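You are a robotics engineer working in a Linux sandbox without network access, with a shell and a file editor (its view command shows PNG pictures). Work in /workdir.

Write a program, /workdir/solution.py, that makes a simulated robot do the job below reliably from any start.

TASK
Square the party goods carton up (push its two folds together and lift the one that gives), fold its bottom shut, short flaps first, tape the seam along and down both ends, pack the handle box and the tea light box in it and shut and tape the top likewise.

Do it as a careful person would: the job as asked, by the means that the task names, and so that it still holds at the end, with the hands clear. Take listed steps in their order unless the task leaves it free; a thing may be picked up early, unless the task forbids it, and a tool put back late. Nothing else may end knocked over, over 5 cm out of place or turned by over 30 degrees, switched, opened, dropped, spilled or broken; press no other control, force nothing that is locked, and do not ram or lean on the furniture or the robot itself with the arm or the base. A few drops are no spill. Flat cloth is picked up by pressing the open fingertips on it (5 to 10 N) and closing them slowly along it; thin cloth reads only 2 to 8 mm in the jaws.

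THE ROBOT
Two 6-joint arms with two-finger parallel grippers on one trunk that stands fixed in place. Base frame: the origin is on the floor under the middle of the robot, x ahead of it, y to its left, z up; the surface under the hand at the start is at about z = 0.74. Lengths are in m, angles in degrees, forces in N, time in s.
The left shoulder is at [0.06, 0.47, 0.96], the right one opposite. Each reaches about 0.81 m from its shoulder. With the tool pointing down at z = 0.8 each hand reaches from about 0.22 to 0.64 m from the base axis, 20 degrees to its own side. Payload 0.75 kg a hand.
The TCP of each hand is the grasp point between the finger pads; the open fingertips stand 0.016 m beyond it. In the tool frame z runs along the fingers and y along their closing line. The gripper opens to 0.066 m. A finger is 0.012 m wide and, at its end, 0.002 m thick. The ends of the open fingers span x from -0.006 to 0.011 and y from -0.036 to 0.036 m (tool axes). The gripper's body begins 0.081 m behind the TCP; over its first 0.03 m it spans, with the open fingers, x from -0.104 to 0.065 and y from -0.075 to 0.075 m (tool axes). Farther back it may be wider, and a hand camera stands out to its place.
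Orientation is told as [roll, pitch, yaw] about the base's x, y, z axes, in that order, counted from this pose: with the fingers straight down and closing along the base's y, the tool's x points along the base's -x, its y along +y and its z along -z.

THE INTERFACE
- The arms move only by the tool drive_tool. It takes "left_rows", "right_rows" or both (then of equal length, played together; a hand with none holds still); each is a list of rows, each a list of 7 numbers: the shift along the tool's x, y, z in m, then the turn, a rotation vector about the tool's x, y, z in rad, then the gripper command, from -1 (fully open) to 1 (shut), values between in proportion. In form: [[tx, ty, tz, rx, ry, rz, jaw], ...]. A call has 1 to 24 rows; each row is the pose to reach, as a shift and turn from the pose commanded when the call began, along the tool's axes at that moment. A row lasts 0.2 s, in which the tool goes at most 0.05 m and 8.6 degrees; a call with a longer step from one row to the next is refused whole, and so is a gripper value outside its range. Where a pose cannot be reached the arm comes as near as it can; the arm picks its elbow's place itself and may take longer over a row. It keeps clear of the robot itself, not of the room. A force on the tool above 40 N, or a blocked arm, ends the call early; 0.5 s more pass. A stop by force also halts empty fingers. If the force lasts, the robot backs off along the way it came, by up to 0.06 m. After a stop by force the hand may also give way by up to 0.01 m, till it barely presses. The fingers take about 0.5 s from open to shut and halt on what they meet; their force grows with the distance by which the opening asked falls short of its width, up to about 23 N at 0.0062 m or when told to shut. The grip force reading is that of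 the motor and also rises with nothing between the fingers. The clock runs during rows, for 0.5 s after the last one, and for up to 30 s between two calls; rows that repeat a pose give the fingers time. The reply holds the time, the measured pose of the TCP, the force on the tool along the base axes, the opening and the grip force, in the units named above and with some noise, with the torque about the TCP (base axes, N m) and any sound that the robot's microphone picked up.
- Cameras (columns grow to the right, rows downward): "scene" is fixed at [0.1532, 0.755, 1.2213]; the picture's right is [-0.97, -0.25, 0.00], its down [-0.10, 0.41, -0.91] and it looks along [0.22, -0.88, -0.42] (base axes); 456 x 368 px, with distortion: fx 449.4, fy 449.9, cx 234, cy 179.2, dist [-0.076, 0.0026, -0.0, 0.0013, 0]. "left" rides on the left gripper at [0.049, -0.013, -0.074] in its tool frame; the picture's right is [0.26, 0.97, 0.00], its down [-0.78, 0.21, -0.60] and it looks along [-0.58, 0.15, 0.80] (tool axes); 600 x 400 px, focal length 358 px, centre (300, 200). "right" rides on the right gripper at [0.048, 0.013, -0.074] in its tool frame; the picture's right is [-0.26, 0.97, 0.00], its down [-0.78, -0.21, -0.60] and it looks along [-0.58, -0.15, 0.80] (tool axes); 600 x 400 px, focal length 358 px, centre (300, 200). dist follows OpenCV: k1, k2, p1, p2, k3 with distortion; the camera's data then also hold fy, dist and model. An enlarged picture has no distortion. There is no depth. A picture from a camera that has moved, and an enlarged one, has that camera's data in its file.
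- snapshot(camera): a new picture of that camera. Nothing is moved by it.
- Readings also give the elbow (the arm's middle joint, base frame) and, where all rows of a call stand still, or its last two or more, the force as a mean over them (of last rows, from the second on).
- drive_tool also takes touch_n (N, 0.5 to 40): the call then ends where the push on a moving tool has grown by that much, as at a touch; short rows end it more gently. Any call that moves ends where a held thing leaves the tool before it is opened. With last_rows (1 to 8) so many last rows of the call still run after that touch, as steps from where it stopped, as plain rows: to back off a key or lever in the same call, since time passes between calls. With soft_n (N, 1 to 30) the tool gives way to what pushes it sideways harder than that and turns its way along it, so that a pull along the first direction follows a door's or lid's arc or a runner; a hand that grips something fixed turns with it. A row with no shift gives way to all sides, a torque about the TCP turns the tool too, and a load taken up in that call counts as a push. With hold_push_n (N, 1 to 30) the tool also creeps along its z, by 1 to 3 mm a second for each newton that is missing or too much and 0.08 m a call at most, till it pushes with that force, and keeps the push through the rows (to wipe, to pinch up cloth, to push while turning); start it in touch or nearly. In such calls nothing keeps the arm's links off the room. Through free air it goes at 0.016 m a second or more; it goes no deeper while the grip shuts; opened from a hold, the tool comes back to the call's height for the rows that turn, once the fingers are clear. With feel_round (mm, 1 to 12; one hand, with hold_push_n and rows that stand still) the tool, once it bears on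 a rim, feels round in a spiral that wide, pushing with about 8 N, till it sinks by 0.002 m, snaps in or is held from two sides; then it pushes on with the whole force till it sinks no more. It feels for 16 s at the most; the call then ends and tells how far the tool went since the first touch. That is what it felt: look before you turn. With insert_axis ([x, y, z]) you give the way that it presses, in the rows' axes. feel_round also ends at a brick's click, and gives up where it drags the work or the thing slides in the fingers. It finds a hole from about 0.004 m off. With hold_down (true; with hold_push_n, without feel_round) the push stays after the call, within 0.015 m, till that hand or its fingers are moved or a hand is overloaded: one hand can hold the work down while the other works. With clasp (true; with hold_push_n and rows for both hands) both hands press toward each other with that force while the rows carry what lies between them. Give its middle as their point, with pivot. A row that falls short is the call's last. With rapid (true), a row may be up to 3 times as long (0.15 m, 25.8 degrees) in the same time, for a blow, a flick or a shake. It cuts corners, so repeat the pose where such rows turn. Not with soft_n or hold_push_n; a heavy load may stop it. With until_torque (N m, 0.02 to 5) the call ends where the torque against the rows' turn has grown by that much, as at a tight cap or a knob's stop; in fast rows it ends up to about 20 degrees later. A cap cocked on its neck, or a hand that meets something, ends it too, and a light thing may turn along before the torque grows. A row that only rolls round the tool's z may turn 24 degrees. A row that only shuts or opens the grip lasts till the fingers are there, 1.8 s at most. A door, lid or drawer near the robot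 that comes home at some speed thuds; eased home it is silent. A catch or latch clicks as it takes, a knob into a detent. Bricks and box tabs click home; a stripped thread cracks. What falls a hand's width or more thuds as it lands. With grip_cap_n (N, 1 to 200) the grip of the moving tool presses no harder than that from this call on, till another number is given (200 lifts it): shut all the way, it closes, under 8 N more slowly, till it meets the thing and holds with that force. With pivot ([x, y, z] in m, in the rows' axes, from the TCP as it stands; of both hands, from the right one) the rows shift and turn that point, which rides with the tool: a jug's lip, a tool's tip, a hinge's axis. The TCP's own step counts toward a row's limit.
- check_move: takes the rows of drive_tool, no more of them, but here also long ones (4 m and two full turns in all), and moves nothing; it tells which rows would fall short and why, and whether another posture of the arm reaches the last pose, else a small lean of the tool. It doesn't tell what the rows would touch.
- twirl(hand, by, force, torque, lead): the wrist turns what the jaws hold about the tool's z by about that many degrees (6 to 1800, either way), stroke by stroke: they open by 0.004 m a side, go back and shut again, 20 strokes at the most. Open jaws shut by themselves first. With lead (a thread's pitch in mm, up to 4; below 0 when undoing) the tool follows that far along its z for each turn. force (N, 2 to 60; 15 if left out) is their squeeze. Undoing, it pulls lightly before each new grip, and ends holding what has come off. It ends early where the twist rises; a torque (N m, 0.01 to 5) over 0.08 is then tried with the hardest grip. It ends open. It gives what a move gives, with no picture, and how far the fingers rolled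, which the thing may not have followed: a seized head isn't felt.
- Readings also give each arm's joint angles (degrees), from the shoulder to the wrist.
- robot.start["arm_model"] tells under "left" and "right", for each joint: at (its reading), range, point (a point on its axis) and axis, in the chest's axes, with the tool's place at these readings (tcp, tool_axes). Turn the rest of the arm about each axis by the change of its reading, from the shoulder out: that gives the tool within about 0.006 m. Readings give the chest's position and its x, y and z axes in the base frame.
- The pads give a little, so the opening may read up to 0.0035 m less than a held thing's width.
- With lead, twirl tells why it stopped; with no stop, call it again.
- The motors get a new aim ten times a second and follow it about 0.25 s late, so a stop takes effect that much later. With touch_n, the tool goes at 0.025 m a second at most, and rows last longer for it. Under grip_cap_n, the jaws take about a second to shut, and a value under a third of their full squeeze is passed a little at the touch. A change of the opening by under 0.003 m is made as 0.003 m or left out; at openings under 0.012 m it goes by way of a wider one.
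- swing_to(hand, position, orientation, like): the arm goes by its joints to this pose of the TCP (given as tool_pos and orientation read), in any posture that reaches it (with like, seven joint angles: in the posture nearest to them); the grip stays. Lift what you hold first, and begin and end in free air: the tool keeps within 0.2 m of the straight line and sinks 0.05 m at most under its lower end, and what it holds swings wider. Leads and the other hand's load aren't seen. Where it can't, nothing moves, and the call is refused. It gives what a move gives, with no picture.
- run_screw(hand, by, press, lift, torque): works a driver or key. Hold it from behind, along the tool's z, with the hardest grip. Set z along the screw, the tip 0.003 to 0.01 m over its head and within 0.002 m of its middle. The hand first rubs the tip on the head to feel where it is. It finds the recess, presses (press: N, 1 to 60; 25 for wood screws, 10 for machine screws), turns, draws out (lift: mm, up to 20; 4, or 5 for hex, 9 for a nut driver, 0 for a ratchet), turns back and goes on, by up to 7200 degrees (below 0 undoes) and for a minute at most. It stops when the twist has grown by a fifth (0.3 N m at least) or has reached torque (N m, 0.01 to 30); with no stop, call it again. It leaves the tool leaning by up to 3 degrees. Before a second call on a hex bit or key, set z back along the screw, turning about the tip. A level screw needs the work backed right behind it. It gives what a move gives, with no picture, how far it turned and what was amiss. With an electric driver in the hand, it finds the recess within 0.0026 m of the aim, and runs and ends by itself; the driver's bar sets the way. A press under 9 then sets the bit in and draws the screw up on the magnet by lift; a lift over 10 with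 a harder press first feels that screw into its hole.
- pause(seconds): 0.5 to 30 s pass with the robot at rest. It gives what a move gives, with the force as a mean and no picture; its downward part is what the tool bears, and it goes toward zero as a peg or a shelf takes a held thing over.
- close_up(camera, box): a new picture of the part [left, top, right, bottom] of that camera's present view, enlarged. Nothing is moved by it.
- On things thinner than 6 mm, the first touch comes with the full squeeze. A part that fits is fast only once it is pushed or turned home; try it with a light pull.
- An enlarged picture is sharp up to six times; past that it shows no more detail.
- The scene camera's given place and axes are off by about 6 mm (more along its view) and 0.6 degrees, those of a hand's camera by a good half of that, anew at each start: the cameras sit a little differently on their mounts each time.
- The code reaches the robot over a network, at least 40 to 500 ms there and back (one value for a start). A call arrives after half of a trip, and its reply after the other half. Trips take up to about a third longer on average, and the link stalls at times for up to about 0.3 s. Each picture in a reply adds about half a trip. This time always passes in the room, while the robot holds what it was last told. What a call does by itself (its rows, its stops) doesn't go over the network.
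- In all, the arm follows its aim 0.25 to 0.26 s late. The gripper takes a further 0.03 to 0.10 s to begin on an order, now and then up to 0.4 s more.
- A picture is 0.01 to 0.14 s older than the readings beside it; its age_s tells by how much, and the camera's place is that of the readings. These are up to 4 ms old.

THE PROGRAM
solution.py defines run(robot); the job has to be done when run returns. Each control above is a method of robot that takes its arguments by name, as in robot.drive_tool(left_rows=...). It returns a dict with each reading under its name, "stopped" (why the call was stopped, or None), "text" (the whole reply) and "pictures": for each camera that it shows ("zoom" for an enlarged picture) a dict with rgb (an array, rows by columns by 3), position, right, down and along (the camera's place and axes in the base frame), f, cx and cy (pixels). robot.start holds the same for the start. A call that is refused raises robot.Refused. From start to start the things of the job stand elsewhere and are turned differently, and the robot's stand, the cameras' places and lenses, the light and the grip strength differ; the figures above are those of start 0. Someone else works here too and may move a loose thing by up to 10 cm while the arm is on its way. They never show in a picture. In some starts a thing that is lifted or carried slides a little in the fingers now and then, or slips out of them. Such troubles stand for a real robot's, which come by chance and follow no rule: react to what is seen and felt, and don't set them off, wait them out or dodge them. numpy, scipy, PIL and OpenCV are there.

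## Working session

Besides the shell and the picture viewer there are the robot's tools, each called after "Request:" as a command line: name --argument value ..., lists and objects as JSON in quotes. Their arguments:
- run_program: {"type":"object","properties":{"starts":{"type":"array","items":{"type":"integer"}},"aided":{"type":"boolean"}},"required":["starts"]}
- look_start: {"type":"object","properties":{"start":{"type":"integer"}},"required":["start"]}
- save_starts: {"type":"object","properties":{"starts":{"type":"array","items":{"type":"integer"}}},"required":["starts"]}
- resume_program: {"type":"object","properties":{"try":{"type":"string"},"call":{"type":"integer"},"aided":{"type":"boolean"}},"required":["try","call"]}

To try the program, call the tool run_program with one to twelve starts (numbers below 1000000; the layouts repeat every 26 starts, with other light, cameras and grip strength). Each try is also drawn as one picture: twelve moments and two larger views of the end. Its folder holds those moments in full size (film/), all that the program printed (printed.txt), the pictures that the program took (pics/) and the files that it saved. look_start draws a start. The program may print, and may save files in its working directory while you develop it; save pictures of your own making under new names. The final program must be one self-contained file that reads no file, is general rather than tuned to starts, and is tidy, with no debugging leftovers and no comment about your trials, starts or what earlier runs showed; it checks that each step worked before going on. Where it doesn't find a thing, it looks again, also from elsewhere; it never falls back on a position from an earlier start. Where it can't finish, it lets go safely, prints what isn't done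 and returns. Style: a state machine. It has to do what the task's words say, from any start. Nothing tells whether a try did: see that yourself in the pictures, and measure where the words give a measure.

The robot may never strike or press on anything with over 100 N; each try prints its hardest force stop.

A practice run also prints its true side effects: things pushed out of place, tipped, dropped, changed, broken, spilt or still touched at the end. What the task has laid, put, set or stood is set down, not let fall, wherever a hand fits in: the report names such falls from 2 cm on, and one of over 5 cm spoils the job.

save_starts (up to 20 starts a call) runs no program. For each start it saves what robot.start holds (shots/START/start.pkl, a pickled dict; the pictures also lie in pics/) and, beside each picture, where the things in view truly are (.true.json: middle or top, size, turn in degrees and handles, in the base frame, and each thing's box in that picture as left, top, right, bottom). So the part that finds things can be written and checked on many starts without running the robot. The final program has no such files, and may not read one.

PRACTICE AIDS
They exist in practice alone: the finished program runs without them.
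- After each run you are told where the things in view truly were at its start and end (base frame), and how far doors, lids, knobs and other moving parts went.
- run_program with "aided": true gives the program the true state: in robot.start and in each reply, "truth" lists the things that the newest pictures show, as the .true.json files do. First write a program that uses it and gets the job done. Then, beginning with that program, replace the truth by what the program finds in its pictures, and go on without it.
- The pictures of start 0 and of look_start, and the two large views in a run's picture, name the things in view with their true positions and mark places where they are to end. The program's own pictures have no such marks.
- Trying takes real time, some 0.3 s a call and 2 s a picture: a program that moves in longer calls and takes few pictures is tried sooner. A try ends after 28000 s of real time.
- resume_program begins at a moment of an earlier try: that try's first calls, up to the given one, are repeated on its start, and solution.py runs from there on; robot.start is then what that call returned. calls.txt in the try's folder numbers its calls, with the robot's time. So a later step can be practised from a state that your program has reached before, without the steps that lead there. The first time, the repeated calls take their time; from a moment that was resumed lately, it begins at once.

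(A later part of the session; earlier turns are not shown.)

View /workdir/view/a.png

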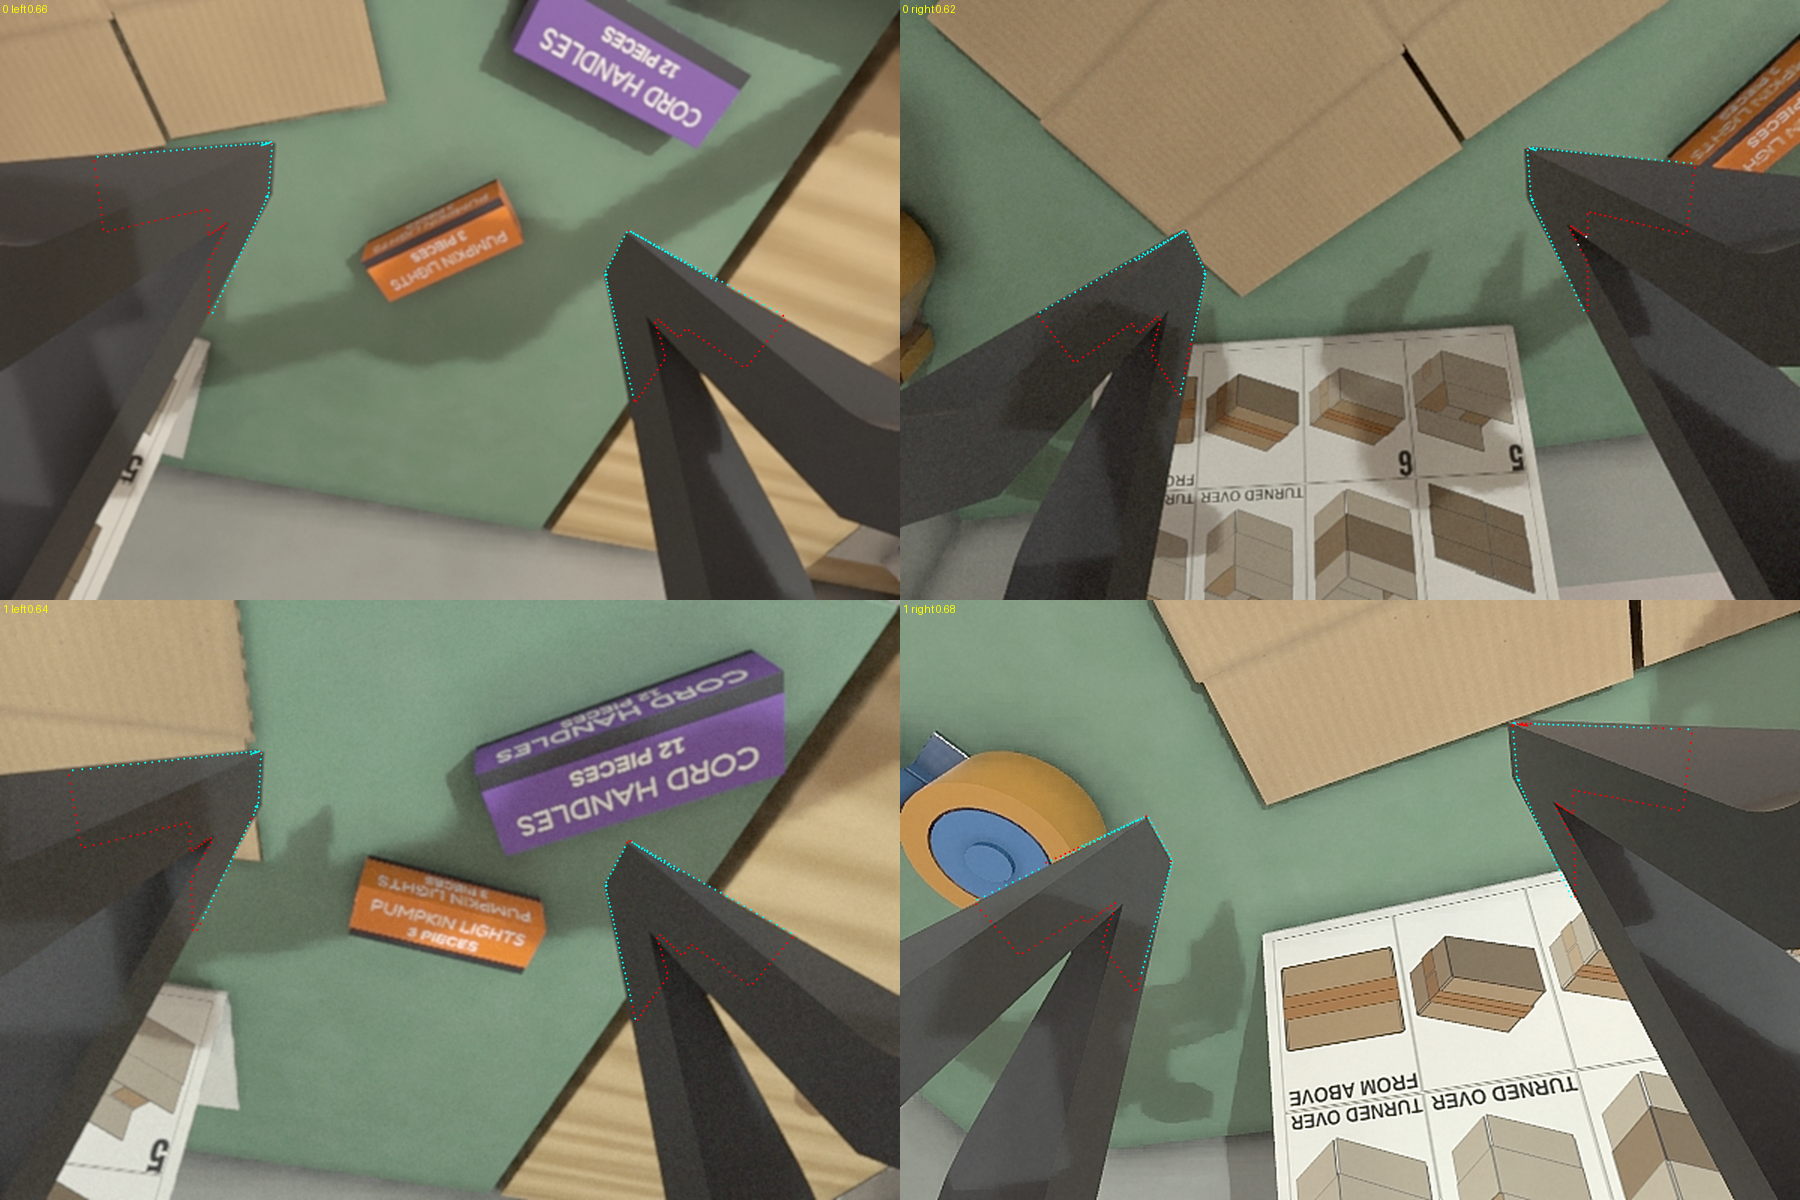

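```bash
cd /workdir && ls && wc -l src/*.py && cat src/a_base.py
```

```text
__pycache__
build.py
chroma.py
dev.py
dry.py
dry2.py
j2.py
job.py
lay.py
lib.py
looks.py
mont.py
pics
runs
shots
solution.py
src
start0
view
vt.py
vt1.py
vt2.py
vt3.py
  329 src/a_base.py
  328 src/b_eyes.py
  301 src/c_hands.py
  106 src/d_boxes.py
  158 src/e_gun.py
  163 src/f_job.py
  187 src/z_dev.py
   14 src/zz_exp.py
 1586 total
"""Erects the party goods carton, tapes its bottom, packs the two boxes and tapes its top.

The job is a state machine (see Job): each state looks, acts, checks its result and names the
next state. Lengths are in m, angles in degrees, forces in N, all in the robot's base frame.
"""
import itertools
import math
from collections import namedtuple

import cv2
import numpy as np
from scipy import ndimage
from scipy.spatial.transform import Rotation

TABLE = 0.74
HANDS = ("left", "right")
SIDE = {"left": 1.0, "right": -1.0}

# The carton: outer half sizes, wall height, flap length, and the flat blank about its front wall.
HALF_LENGTH, HALF_WIDTH, WALL, FLAP, BOARD = 0.1235, 0.0885, 0.121, 0.085, 0.0035
FOLDS = {"left": 0.12, "right": -0.29}
RIM_INVERTED = TABLE + FLAP + WALL
RIM_UPRIGHT = TABLE + 2 * BOARD + WALL
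RIM = {"bottom": RIM_INVERTED, "top": RIM_UPRIGHT}
BOX_SIZES = {"handle box": (0.15, 0.055, 0.038), "tea light box": (0.125, 0.045, 0.036)}


class Trouble(Exception):
    """A step did not work out."""


class Unseen(Trouble):
    """A thing is not in the pictures where it was looked for."""


class Dropped(Trouble):
    """What the hand held has left it."""


# ---------------------------------------------------------------------------- geometry

def vec(*values):
    return np.array(values, float)


UP = vec(0, 0, 1)


def sind(angle):
    return math.sin(math.radians(angle))


def cosd(angle):
    return math.cos(math.radians(angle))


def wrap(angle, period=360):
    return (angle + period / 2) % period - period / 2


def unit(v):
    return np.asarray(v, float) / np.linalg.norm(v)


def heading(azimuth):
    return vec(cosd(azimuth), sind(azimuth), 0)


def azimuth_of(v):
    return math.degrees(math.atan2(v[1], v[0]))


def rot_x(angle):
    c, s = cosd(angle), sind(angle)
    return np.array([[1, 0, 0], [0, c, -s], [0, s, c]])


def rot_y(angle):
    c, s = cosd(angle), sind(angle)
    return np.array([[c, 0, s], [0, 1, 0], [-s, 0, c]])


def rot_z(angle):
    c, s = cosd(angle), sind(angle)
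    return np.array([[c, -s, 0], [s, c, 0], [0, 0, 1]])


def rotvec(matrix):
    return Rotation.from_matrix(matrix).as_rotvec()


def turned(vector):
    return Rotation.from_rotvec(vector).as_matrix()


class Place(namedtuple("Place", "x y yaw")):
    """Where a thing stands on the table."""

    def point(self, along=0.0, across=0.0, z=0.0):
        return vec(self.x, self.y, 0) + rot_z(self.yaw) @ vec(along, across, z)

    def local(self, point):
        return (point - self.point()) @ rot_z(self.yaw)

    def distance(self, other):
        return math.hypot(self.x - other.x, self.y - other.y)

    def toward(self, other, share):
        return Place(*(a + (b - a) * share for a, b in zip(self, other)))

    def corners(self, length, width):
        return np.array([self.point(a * length / 2, b * width / 2)
                         for a, b in ((1, 1), (-1, 1), (-1, -1), (1, -1))])


# ---------------------------------------------------------------------------- the arms

Pose = namedtuple("Pose", "p R jaw")
OPEN, SHUT = -1.0, 1.0
TIP = vec(0.003, 0, 0.016)
TOOL_DOWN = np.diag([-1.0, 1.0, -1.0])
SHOULDER = {"left": vec(0.06, 0.47, 0.96), "right": vec(0.06, -0.47, 0.96)}
UPPER_ARM, FOREARM, HAND = math.hypot(0.3, 0.06), 0.3, 0.1997
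ELBOW_OFFSET = math.degrees(math.atan2(0.06, 0.3))
WRIST_TO_TOOL = np.array([[0, 0, 1.0], [0, 1, 0], [-1, 0, 0]])
JOINT_LOW, JOINT_HIGH = vec(-175, -104, 2, -175, -105, -175), vec(175, 70, 178, 175, 126, 175)
STIFFNESS = vec(85, 240, 350, 140, 600, 20)


def jaw_for(width):
    return float(np.clip(1 - 2 * width / 0.066, OPEN, SHUT))


def leaning(azimuth, tilt, roll=0):
    """Tool axes with the wrist leaning by tilt toward azimuth and the closing line level.

    With roll 0 the hand's camera is on the lower side, with roll 180 on the upper side.
    """
    return rot_z(azimuth + 180) @ rot_y(-tilt) @ TOOL_DOWN @ rot_z(roll)


def tip_at(point, axes, jaw):
    return Pose(point - axes @ TIP, axes, jaw)


def shifted(pose, shift):
    return pose._replace(p=pose.p + shift)


RESTING = {hand: Pose(vec(0.30, 0.30 * SIDE[hand], 1.20), leaning(100 * SIDE[hand], 18), OPEN) for hand in HANDS}


def forward(hand, q):
    """The tool's place and axes at the joint angles q."""
    side = -SIDE[hand]
    base = rot_z(side * q[0])
    forearm = base @ rot_y(q[1] + q[2] - 90)
    wrist = SHOULDER[hand] + base @ rot_y(q[1] + ELBOW_OFFSET) @ UP * UPPER_ARM + forearm[:, 0] * FOREARM
    axes = forearm @ rot_x(side * q[3]) @ rot_y(q[4]) @ rot_x(side * q[5]) @ WRIST_TO_TOOL
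    return wrist + axes[:, 2] * HAND, axes


def stretch(hand, pose):
    """How far the wrist is from the shoulder."""
    return np.linalg.norm(pose.p - pose.R[:, 2] * HAND - SHOULDER[hand])


def posture(hand, pose, margin=0.0):
    """The joint angles for a pose, with the wrist bent forward, or None where it is out of reach."""
    side, reach = -SIDE[hand], stretch(hand, pose)
    if not 0.1 < reach < UPPER_ARM + FOREARM - 1e-4:
        return None
    wrist = pose.p - pose.R[:, 2] * HAND - SHOULDER[hand]
    at_shoulder = math.acos((UPPER_ARM ** 2 + reach ** 2 - FOREARM ** 2) / (2 * UPPER_ARM * reach))
    at_elbow = math.acos((UPPER_ARM ** 2 + FOREARM ** 2 - reach ** 2) / (2 * UPPER_ARM * FOREARM))
    swing = azimuth_of(wrist)
    lift = math.degrees(math.atan2(math.hypot(*wrist[:2]), wrist[2]) - at_shoulder) - ELBOW_OFFSET
    bend = 180 - math.degrees(at_elbow) + ELBOW_OFFSET
    m = (rot_z(swing) @ rot_y(lift + bend - 90)).T @ pose.R @ WRIST_TO_TOOL.T
    q = vec(side * swing, lift, bend, side * math.degrees(math.atan2(m[1, 0], -m[2, 0])),
            math.degrees(math.acos(np.clip(m[0, 0], -1, 1))), side * math.degrees(math.atan2(m[0, 1], m[0, 2])))
    return q if min((q - JOINT_LOW).min(), (JOINT_HIGH - q).min()) >= margin else None


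def within_reach(hand, *poses):
    """Whether the arm takes all these poses with something to spare."""
    postures = [posture(hand, pose, 4) for pose in poses]
    return (all(q is not None and q[4] > 12 for q in postures)
            and all(stretch(hand, pose) < 0.596 for pose in poses)
            and all(np.abs(a - b).max() < 120 for a, b in zip(postures, postures[1:])))


def viewpoint(hand, target, azimuth=None, distance=0.56):
    """A pose from which the hand's camera sees target between the open fingers."""
    sight = unit(vec(-0.47, 0.12 * SIDE[hand], 0.88))
    camera = vec(0.049, -0.013 * SIDE[hand], -0.074)
    for tilt in range(15, 50, 5):
        axes = leaning(100 * SIDE[hand] if azimuth is None else azimuth, tilt)
        pose = Pose(target - axes @ (distance * sight + camera), axes, OPEN)
        if within_reach(hand, pose) and pose.p[2] > 1.02:
            return pose
    return RESTING[hand]


def pushing(hand, pose, force, point=TIP):
    """The command at which the soft joints keep the hand at pose while its point exerts force."""
    q = posture(hand, pose, -10)
    if q is None:
        raise Trouble(f"the {hand} hand cannot reach where it has to push")

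    def place(angles):
        p, axes = forward(hand, angles)
        return p + axes @ point

    jacobian = np.array([place(q + 0.01 * e) - place(q) for e in np.eye(6)]) / math.radians(0.01)
    return Pose(*forward(hand, q + np.degrees(jacobian @ force / STIFFNESS)), pose.jaw)


class Arms:
    """Drives the hands through poses in the base frame and keeps the latest readings."""

    def __init__(self, robot):
        self.robot = robot
        self.readings = robot.start
        self.heard = ""
        self.command = {hand: self.pose(hand, OPEN) for hand in HANDS}

    def call(self, tool, **arguments):
        try:
            reply = getattr(self.robot, tool)(**arguments)
        except self.robot.Refused as refusal:
            raise Trouble(f"the robot refused: {refusal}") from refusal
        if "left_tool_pos" in reply:
            self.readings = reply
        self.heard += " ".join(line for line in reply["text"].splitlines() if line.startswith("heard"))
        return reply

    def listen(self):
        """The sounds since the last time of asking."""
        heard, self.heard = self.heard, ""
        return heard

    def pose(self, hand, jaw=None):
        turn = Rotation.from_euler("xyz", self.readings[hand + "_orientation"], degrees=True)
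        return Pose(vec(*self.readings[hand + "_tool_pos"]), turn.as_matrix() @ TOOL_DOWN, jaw)

    def tip(self, hand):
        pose = self.pose(hand)
        return pose.p + pose.R @ TIP

    def width(self, hand):
        return self.readings[hand + "_width"]

    def force(self, hand):
        return vec(*self.readings[hand + "_wrist_force"])

    def torque(self, hand):
        return vec(*self.readings[hand + "_ft_torque"])

    def move(self, left=None, right=None, step=0.035, turn=7.0, hold=1, **options):
        """Goes in straight lines through a pose, or a list of poses, for each hand that is given."""
        paths = {hand: path if isinstance(path, list) else [path]
                 for hand, path in zip(HANDS, (left, right)) if path is not None}
        rows = {hand: [self.command[hand]] for hand in paths}
        for index in range(max(len(path) for path in paths.values())):
            legs = {}
            for hand, path in paths.items():
                start, goal = rows[hand][-1], path[min(index, len(path) - 1)]
                legs[hand] = start, goal, rotvec(start.R.T @ goal.R)
            count = max(max(np.linalg.norm(goal.p - start.p) / step, math.degrees(np.linalg.norm(arc)) / turn)
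                        for start, goal, arc in legs.values())
            count = max(1, math.ceil(count - 1e-6))
            for hand, (start, goal, arc) in legs.items():
                rows[hand] += [Pose(start.p + (goal.p - start.p) * share, start.R @ turned(arc * share), goal.jaw)
                               for share in np.arange(1, count + 1) / count]
        rows = {hand: poses[1:] + poses[-1:] * hold for hand, poses in rows.items()}
        for hand, poses in rows.items():
            if posture(hand, poses[-1]) is None:
                raise Trouble(f"the {hand} hand cannot reach {poses[-1].p.round(3)}")
        for first in range(0, len(next(iter(rows.values()))), 24):
            self.drive({hand: poses[first:first + 24] for hand, poses in rows.items()}, options)

    def drive(self, rows, options):
        arguments = dict(options)
        for hand, poses in rows.items():
            p, axes, _ = self.command[hand]
            arguments[hand + "_rows"] = [
                [float(v) for v in (*((pose.p - p) @ axes), *rotvec(axes.T @ pose.R), pose.jaw)] for pose in poses]
        reply = self.call("drive_tool", **arguments)
        stop = reply["stopped"] or next((line for line in reply["text"].splitlines() if "out of reach" in line), None)
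        for hand, poses in rows.items():
            self.command[hand] = self.pose(hand, poses[-1].jaw) if stop else poses[-1]
        if stop:
            raise (Dropped if "left the tool" in stop else Trouble)(stop.split(";")[0])

    def both(self, path_of, **options):
        self.move(**{hand: path_of(hand) for hand in HANDS}, **options)

    def swing(self, left=None, right=None, step=0.035, turn=7.0):
        """Goes by the joints to a pose for each hand that is given."""
        goals = {hand: goal for hand, goal in zip(HANDS, (left, right)) if goal is not None}
        ends = {}
        for hand, goal in goals.items():
            start, end = posture(hand, self.command[hand], -10), posture(hand, goal)
            if start is None:
                start = np.delete(self.readings[hand + "_joint angles"], 2)
            if end is None:
                raise Trouble(f"the {hand} hand cannot reach {goal.p.round(3)}")
            ends[hand] = start, end
        for count in itertools.count(2):
            paths = {hand: [Pose(*forward(hand, start + (end - start) * share), goals[hand].jaw)
                            for share in np.linspace(0, 1, count + 1)] for hand, (start, end) in ends.items()}
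            if all(np.linalg.norm(b.p - a.p) < step and math.degrees(np.linalg.norm(rotvec(a.R.T @ b.R))) < turn
                   for path in paths.values() for a, b in zip(path, path[1:])):
                break
        self.move(**{hand: path[1:] for hand, path in paths.items()}, step=step, turn=turn)

    def settle(self, axes=(1, 1, 1), tolerance=0.0015, **goals):
        """Corrects the commands till the hands read where they should; returns the corrections."""
        for _ in range(4):
            errors = {hand: (goal.p - self.pose(hand).p) * axes for hand, goal in goals.items()}
            if all(np.abs(error).max() < tolerance for error in errors.values()):
                break
            self.move(**{hand: shifted(self.command[hand], np.clip(error, -0.012, 0.012))
                         for hand, error in errors.items()})
        return {hand: self.command[hand].p - goal.p for hand, goal in goals.items()}

    def grip(self, hand, jaw, hold=3, **options):
        self.move(**{hand: self.command[hand]._replace(jaw=jaw)}, hold=hold, **options)
```

```bash
cd /workdir && cat src/b_eyes.py
```

```text
# ---------------------------------------------------------------------------- pictures

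# Each colour as (log red/green, log blue/green) from grey, and how far it spreads along and across that.
COLOURS = {"mat": ((-0.25, -0.24), 0.10, 0.08), "card": ((0.22, -0.38), 0.11, 0.08), "tape": ((0.42, -0.88), 0.2, 0.1),
           "orange": ((0.74, -0.85), 0.3, 0.11), "purple": ((0.38, 0.62), 0.25, 0.12), "blue": ((-0.5, 0.38), 0.22, 0.12),
           "grey": ((0.03, -0.01), 0.09, 0.08)}


def colour_shares(rgb):
    """How much each pixel looks like each colour, with grey split into "light" and "dark", as on the robot."""
    level = np.log(cv2.GaussianBlur(rgb.astype(np.float32), (0, 0), 0.7) + 4)
    chroma = level[..., [0, 2]] - level[..., [1]]
    greys = chroma[(np.linalg.norm(chroma, axis=2) < 0.16) & (level[..., 1] > 3.2)]
    chroma = chroma - (np.median(greys, axis=0) if len(greys) > 500 else 0)
    fits = {}
    for name, (centre, along, across) in COLOURS.items():
        a, b = unit(centre)
        offset = (chroma - centre) @ np.array([[a / along, -b / across], [b / along, a / across]])
        fits[name] = (1 + (offset ** 2).sum(axis=2) / 4) ** -4
    total = sum(fits.values()) / np.clip((level.max(axis=2) - 2.6) / 0.5, 1e-6, 1)
    shares = {name: (fit / total).astype(np.float32) for name, fit in fits.items()}
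    grey, light = shares.pop("grey"), np.clip((level[..., 1] - 4.65) / 0.3, 0, 1)
    return dict(shares, light=grey * light, dark=grey * (1 - light))


class View:
    """A picture with its camera. A hand's camera is truly turned by some degrees about that hand."""

    def __init__(self, picture, hand_position=None):
        self.position = vec(*picture["position"])
        self.axes = np.array([picture[axis] for axis in ("right", "down", "along")], float).T
        self.focal = vec(picture["f"], picture.get("fy", picture["f"]))
        self.centre = vec(picture["cx"], picture["cy"]) - 0.5
        self.rgb = np.ascontiguousarray(picture["rgb"])
        if picture.get("dist") is not None:
            matrix = np.block([[np.diag(self.focal), self.centre[:, None]], [UP]])
            self.rgb = cv2.undistort(self.rgb, matrix, vec(*picture["dist"]))
        self.on_hand = hand_position is not None
        self.pivot = hand_position if self.on_hand else self.position
        turn, shift = (math.radians(3), 0.005) if self.on_hand else (math.radians(0.45), 0.005)
        self.slack = vec(turn, turn, turn, shift, shift, shift, 0.6)
        self.shares = colour_shares(self.rgb)

    def camera(self, correction=None):
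        """The camera's place and axes; a correction holds a turn, a shift and the swelling of outlines."""
        if correction is None:
            return self.position, self.axes
        turn = turned(correction[:3])
        return self.pivot + turn @ (self.position - self.pivot) + correction[3:6], turn @ self.axes

    def project(self, points, correction=None):
        position, axes = self.camera(correction)
        local = (points - position) @ axes
        return np.where(local[..., 2:] > 0.02, local[..., :2] / np.maximum(local[..., 2:], 0.02), 9) * self.focal + self.centre

    def rays(self, pixels, correction=None):
        position, axes = self.camera(correction)
        flat = (pixels - self.centre) / self.focal
        return position, np.concatenate([flat, np.ones_like(flat[..., :1])], axis=-1) @ axes.T

    def covers(self, faces, pixels, correction):
        """Which of the pixels show one of the faces."""
        position, rays = self.rays(pixels, correction)
        normals = np.cross(faces[:, 1], faces[:, 2])
        duals = np.linalg.inv(np.stack([faces[:, 1], faces[:, 2], normals], axis=-1))
        start, step = np.einsum("fij,fj->fi", duals, position - faces[:, 0]), np.einsum("fij,nj->nfi", duals, rays)
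        depth = -start[:, 2] / np.where(np.abs(step[..., 2]) > 1e-9, step[..., 2], 1e-9)
        inside = np.abs(start[:, :2] + depth[..., None] * step[..., :2] - 0.5).max(axis=2) <= 0.5
        return (inside & (depth > 0)).any(axis=1)

    def evidence(self, colours):
        """How much each pixel speaks for a thing, by the weights in colours; other colours speak against it."""
        others = sum(share for name, share in self.shares.items() if name not in colours)
        return (sum(weight * self.shares[name] for name, weight in colours.items())
                - cv2.morphologyEx(others, cv2.MORPH_OPEN, np.ones((5, 5))))


def sample(image, pixels):
    """The image's values at the pixels, with 0 outside it."""
    return ndimage.map_coordinates(image, [pixels[..., 1], pixels[..., 0]], order=1, cval=0.0)


# ---------------------------------------------------------------------------- models of the things

# A model gives, for its own measures, a thing's faces in its own frame: each as a corner and two edges.
Model = namedtuple("Model", "faces colours")


def cuboid(low, high):
    low, edges = vec(*low), np.diag(vec(*high) - vec(*low))
    return [(low + far * edges[i], edges[i - 1], edges[i - 2]) for i in range(3) for far in (0, 1)]


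def drum(x, y, radius, low, high):
    rim = [vec(x, y, high) + radius * heading(angle) for angle in range(0, 361, 30)]
    return ([(a, b - a, (low - high) * UP) for a, b in zip(rim, rim[1:])]
            + [(rim[i], rim[i + 1] - rim[i], rim[i + 7] - rim[i]) for i in range(6)])


def box_model(name):
    length, width, height = BOX_SIZES[name]
    faces = cuboid((-length / 2, -width / 2, TABLE), (length / 2, width / 2, TABLE + height))
    return Model(lambda: faces, {"purple" if name == "handle box" else "orange": 1, "dark": 0.3, "light": 0, "tape": 0})


def gun_faces():
    return drum(0, 0, 0.0535, TABLE + 0.005, TABLE + 0.053) + cuboid((-0.188, -0.0365, TABLE + 0.013),
                                                                     (-0.062, -0.0165, TABLE + 0.045))


def tube_faces(opening):
    """The carton on its front wall, opened by an angle; flat, it is the blank."""
    corner, length = vec(0.1225, -FLAP - WALL / 2, TABLE + 0.002), vec(0, 2 * FLAP + WALL, 0)
    long, short = vec(-0.245, 0, 0), vec(-0.173 * cosd(opening), 0, 0.173 * sind(opening) + 0.003)
    return [(corner, long, length), (corner, short, length), (corner + short, long, length),
            (corner + long, short, length)]


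def standing_faces(end, skew, left, right, long_flaps):
    """The standing carton, out of square by skew, with its upper flaps folded in by these angles."""
    along, across = vec(HALF_LENGTH - 0.001, 0, 0), (HALF_WIDTH - 0.001) * heading(90 + skew)
    corners = [a * along + b * across for a, b in ((1, -1), (1, 1), (-1, 1), (-1, -1), (1, -1))]
    faces = [(corners[0] + TABLE * UP, -2 * along, 2 * across)] if end == "top" else []
    for a, b, angle, lift in zip(corners, corners[1:], (left, long_flaps, right, long_flaps), (0, BOARD) * 2):
        hinge, inward = a + (RIM[end] + lift) * UP, np.cross(UP, unit(b - a))
        faces += [(hinge, b - a, (TABLE - hinge[2]) * UP), (hinge, b - a, FLAP * (cosd(angle) * UP + sind(angle) * inward))]
    return faces


GUN_MODEL = Model(gun_faces, dict(blue=1, tape=1, orange=1, card=0, dark=0))
CARD = dict(card=1, tape=1, orange=0, dark=0)


def placed(model, values):
    """The model's faces in the base frame; values holds x, y, yaw and the model's own measures."""
    faces = np.array(model.faces(*values[3:])) @ rot_z(values[2]).T
    faces[:, 0, :2] += values[:2]
    return faces


def spots(faces, index, shares):
    return faces[index, 0] + np.einsum("ni,nij->nj", shares, faces[index, 1:])


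# ---------------------------------------------------------------------------- fitting models to pictures

Fit = namedtuple("Fit", "values spread support edges corrections")


def search(model, views, xs, ys, yaws, measures=((),)):
    """Of all these places and measures, those at which most of the model falls on its colours.

    A hand's camera is allowed to see the model somewhat off, as far as it may be turned.
    """
    step, middle = xs[1] - xs[0], vec(xs.mean(), ys.mean(), TABLE)
    maps, allowances = [], []
    for view in views:
        distance = np.linalg.norm(middle - view.position)
        maps.append(cv2.GaussianBlur(view.evidence(model.colours), (0, 0),
                                     0.3 * step * view.focal[0] / distance))
        offsets = np.mgrid[-6:7, -6:7] * step / (view.slack[0] * distance + view.slack[3])
        allowances.append(-0.03 * (offsets ** 2).sum(axis=0))
    shifts = np.stack(np.meshgrid(xs, ys, [0], indexing="ij"), axis=-1)
    random, best = np.random.default_rng(0), (-np.inf, None)
    for own in measures:
        faces = np.array(model.faces(*own))
        ends = np.cumsum(np.linalg.norm(np.cross(faces[:, 1], faces[:, 2]), axis=1))
        points = spots(faces, np.searchsorted(ends, np.linspace(0, ends[-1], 200)), random.beta(0.7, 0.7, (200, 2)))
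        for yaw in yaws:
            cloud = shifts + points @ rot_z(yaw).T
            scores = sum(ndimage.grey_dilation(sample(image, view.project(cloud)).mean(axis=2), structure=allowance)
                         for view, image, allowance in zip(views, maps, allowances))
            if scores.max() > best[0]:
                best = scores.max(), vec(*shifts.reshape(-1, 3)[scores.argmax(), :2], yaw, *own)
    return best[1]


def aim(view, faces, evidence):
    """The correction that turns a hand's camera so that the faces fall on their colours."""
    if not view.on_hand:
        return np.zeros(7)
    cell, span = 4, 11
    coarse = cv2.resize(evidence, None, fx=1 / cell, fy=1 / cell, interpolation=cv2.INTER_AREA)
    rows, columns = np.mgrid[-span:coarse.shape[0] + span, -span:coarse.shape[1] + span]
    pixels = np.stack([columns, rows], axis=-1).reshape(-1, 2) * cell + (cell - 1) / 2
    mask = view.covers(faces, pixels, None).reshape(rows.shape).astype(np.float32)
    scores = cv2.matchTemplate(mask, coarse, cv2.TM_CCORR) / (mask.sum() + 20)
    offsets = np.mgrid[span:-span - 1:-1, span:-span - 1:-1] * cell
    down, right = offsets.reshape(2, -1)[:, (scores - 0.15 * (offsets ** 2).sum(axis=0) / (span * cell) ** 2).argmax()]
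    return np.concatenate([view.axes @ vec(down, -right, 0) / view.focal[0], np.zeros(4)])


def edge_spots(faces, spacing):
    """Points along all the faces' edges: the face, the shares of its two edges, and which edge it follows."""
    found = [(index, np.roll((share, far), edge), edge) for index, face in enumerate(faces) for edge in (0, 1)
             for count in [math.ceil(np.linalg.norm(face[1 + edge]) / spacing)]
             for share in (np.arange(count) + 0.5) / count for far in (0, 1)]
    return [np.array(column) for column in zip(*found)]


def find_outline(view, evidence, faces, edges, correction, reach):
    """Follows the model's outline and looks across it, reach pixels each way, for where the colours end.

    Returns the points on the outline, their outward normals, how far out the colours end, and whether
    that was seen sharply. Where the thing is hidden, only a bound is known, and the offset is what breaks it.
    """
    index, shares, edge = edges
    points = spots(faces, index, shares)
    pixels = view.project(points, correction)
    tangents = view.project(points + 0.01 * faces[index, 1 + edge], correction) - pixels
    normals = tangents[:, ::-1] * (1, -1) / (np.linalg.norm(tangents, axis=1, keepdims=True) + 1e-9)
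    side = (view.covers(faces, pixels - 1.5 * normals, correction).astype(int)
            - view.covers(faces, pixels + 1.5 * normals, correction))
    keep = np.flatnonzero((side != 0) & np.all((pixels > 2) & (pixels < vec(*evidence.shape[::-1]) - 3), axis=1))
    normals = normals[keep] * side[keep, None]
    steps = np.linspace(-reach, reach, 41)
    profiles = sample(evidence, pixels[keep, None] + (steps[:, None] + correction[6]) * normals[:, None])
    sums = (np.cumsum(profiles, axis=1) - profiles / 2) * (steps[1] - steps[0])
    near_best = sums >= sums.max(axis=1, keepdims=True) - 0.35
    inner, outer = steps[near_best.argmax(axis=1)], steps[40 - near_best[:, ::-1].argmax(axis=1)]
    sharp = (outer - inner < 3.5) & (inner > -reach) & (outer < reach)
    return keep, normals, np.where(sharp, (inner + outer) / 2, np.clip(0, inner, outer)), sharp


def fit(model, views, start, slack, reaches=(24, 24, 16, 12, 8, 8, 6, 6, 6)):
    """Moves the model, and the cameras within their slack, till its outline lies on that in the views."""
    maps = [view.evidence(model.colours) for view in views]
    faces = placed(model, start)
    edges = edge_spots(faces, np.ptp(faces[:, 0], axis=0).max() / 35)
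    count = len(start)
    slacks = np.concatenate([slack] + [view.slack for view in views])
    expected = np.concatenate([start, np.zeros(7 * len(views))])
    state = np.concatenate([start] + [aim(view, faces, image) for view, image in zip(views, maps)])
    for reach in reaches:
        faces = placed(model, state[:count])
        nudged = [placed(model, state[:count] + 0.01 * nudge) for nudge in np.diag(slack)]
        normal, pull, agreeing, telling = np.eye(len(state)), (expected - state) / slacks, [], []
        for number, (view, image) in enumerate(zip(views, maps)):
            own = slice(count + 7 * number, count + 7 * number + 7)
            scale = max(1, 0.3 / np.linalg.norm(faces[:, 0].mean(axis=0) - view.position))
            keep, normals, offsets, sharp = find_outline(view, image, faces, edges, state[own], reach * scale)
            normals, offsets = normals / scale, offsets / scale
            index, shares = edges[0][keep], edges[1][keep]
            points = spots(faces, index, shares)
            moved = ([view.project(spots(other, index, shares), state[own]) for other in nudged]
                     + [view.project(points, state[own] + 0.01 * nudge) for nudge in np.diag(view.slack)])
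            slopes = ((np.array(moved) - view.project(points, state[own])) * normals).sum(axis=2).T / 0.01
            slopes[:, -1] = view.slack[-1]
            rows = np.zeros((len(keep), len(state)))
            rows[:, :count], rows[:, own] = slopes[:, :count], slopes[:, count:]
            used = sharp | (offsets != 0)
            weights = used * np.clip(1 - (offsets / (0.8 * reach)) ** 2, 0, 1) ** 2 * 12 / reach / (10 + used.sum() / 15)
            normal += rows.T @ (weights[:, None] * rows)
            pull += rows.T @ (weights * offsets)
            agreeing.append(np.sum(sharp & (np.abs(offsets) < 2.5)))
            telling.append(np.sum(sharp | (np.abs(offsets) >= 2.5)))
        state = state + slacks * np.linalg.solve(normal, pull)
    spread = slack * np.sqrt(np.diag(np.linalg.inv(normal))[:count])
    return Fit(state[:count], spread, sum(agreeing) / (sum(telling) + 5), agreeing, state[count:].reshape(-1, 7))


def around(value, span, step):
    return value + step * np.arange(-round(span / step), round(span / step) + 1)


Standing = namedtuple("Standing", "place skew flaps")


class Eyes:
    """Finds the things in fresh pictures."""

    def __init__(self, arms):
        self.arms = arms

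    def look(self, cameras=HANDS + ("scene",)):
        views = []
        for camera in cameras:
            picture = self.arms.call("snapshot", camera=camera)["pictures"][camera]
            views.append(View(picture, self.arms.pose(camera).p if camera in HANDS else None))
        return views

    @staticmethod
    def locate(name, model, views, start, slack=(), least=0.5):
        found = fit(model, views, start, vec(0.03, 0.03, 12, *slack))
        if found.support < least or sum(found.edges) < 25 or found.spread[:2].max() > 0.015:
            raise Unseen(f"the {name} is not seen")
        return found

    def gun(self):
        views = self.look(("right", "scene"))
        start = search(GUN_MODEL, views, around(0.5, 0.26, 0.015), around(-0.6, 0.26, 0.015), around(12, 60, 10))
        return Place(*self.locate("tape gun", GUN_MODEL, views, start).values)

    def gun_below(self, prior):
        views = self.look(("right",))
        start = search(GUN_MODEL, views, around(prior.x, 0.03, 0.006), around(prior.y, 0.03, 0.006), [prior.yaw])
        return Place(*self.locate("tape gun", GUN_MODEL, views, start).values)

    def boxes(self, names):
        views, places = self.look(), {}
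        for name in names:
            model = box_model(name)
            start = search(model, views, around(0.46, 0.28, 0.015), around(0.16, 0.32, 0.015), range(-90, 90, 15))
            places[name] = Place(*self.locate(name, model, views, start).values)
        return places

    def box_below(self, name, prior):
        model, views = box_model(name), self.look(("left",))
        start = search(model, views, around(prior.x, 0.04, 0.005), around(prior.y, 0.04, 0.005), around(prior.yaw, 12, 6))
        return Place(*self.locate(name, model, views, start).values)

    def lying(self, flat):
        """The carton on its side: the middle of the wall that it lies on, and how far it is open."""
        model, views = Model(tube_faces, CARD), self.look()
        start = search(model, views, around(0.42, 0.2, 0.02), around(-0.12, 0.26, 0.02), around(90, 42, 7),
                       [(2,)] if flat else [(2,), (30,), (55,), (76,)])
        values = self.locate("carton", model, views, start, (0.5 if flat else 15,)).values
        return Place(*values[:3]), values[3]

    def standing(self, prior, end, short_flaps=0, long_flaps=0):
        """The standing carton, with how far it is out of square and its short flaps' angles."""
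        model, views = Model(lambda *own: standing_faces(end, *own, long_flaps), CARD), self.look()
        start = search(model, views, around(prior.x, 0.14, 0.014), around(prior.y, 0.14, 0.014),
                       around(prior.yaw, 40, 8), [(0, short_flaps, short_flaps)])
        values = self.locate("carton", model, views, start, (6, 25, 25)).values
        return Standing(Place(*values[:3]), values[3], values[4:])
```

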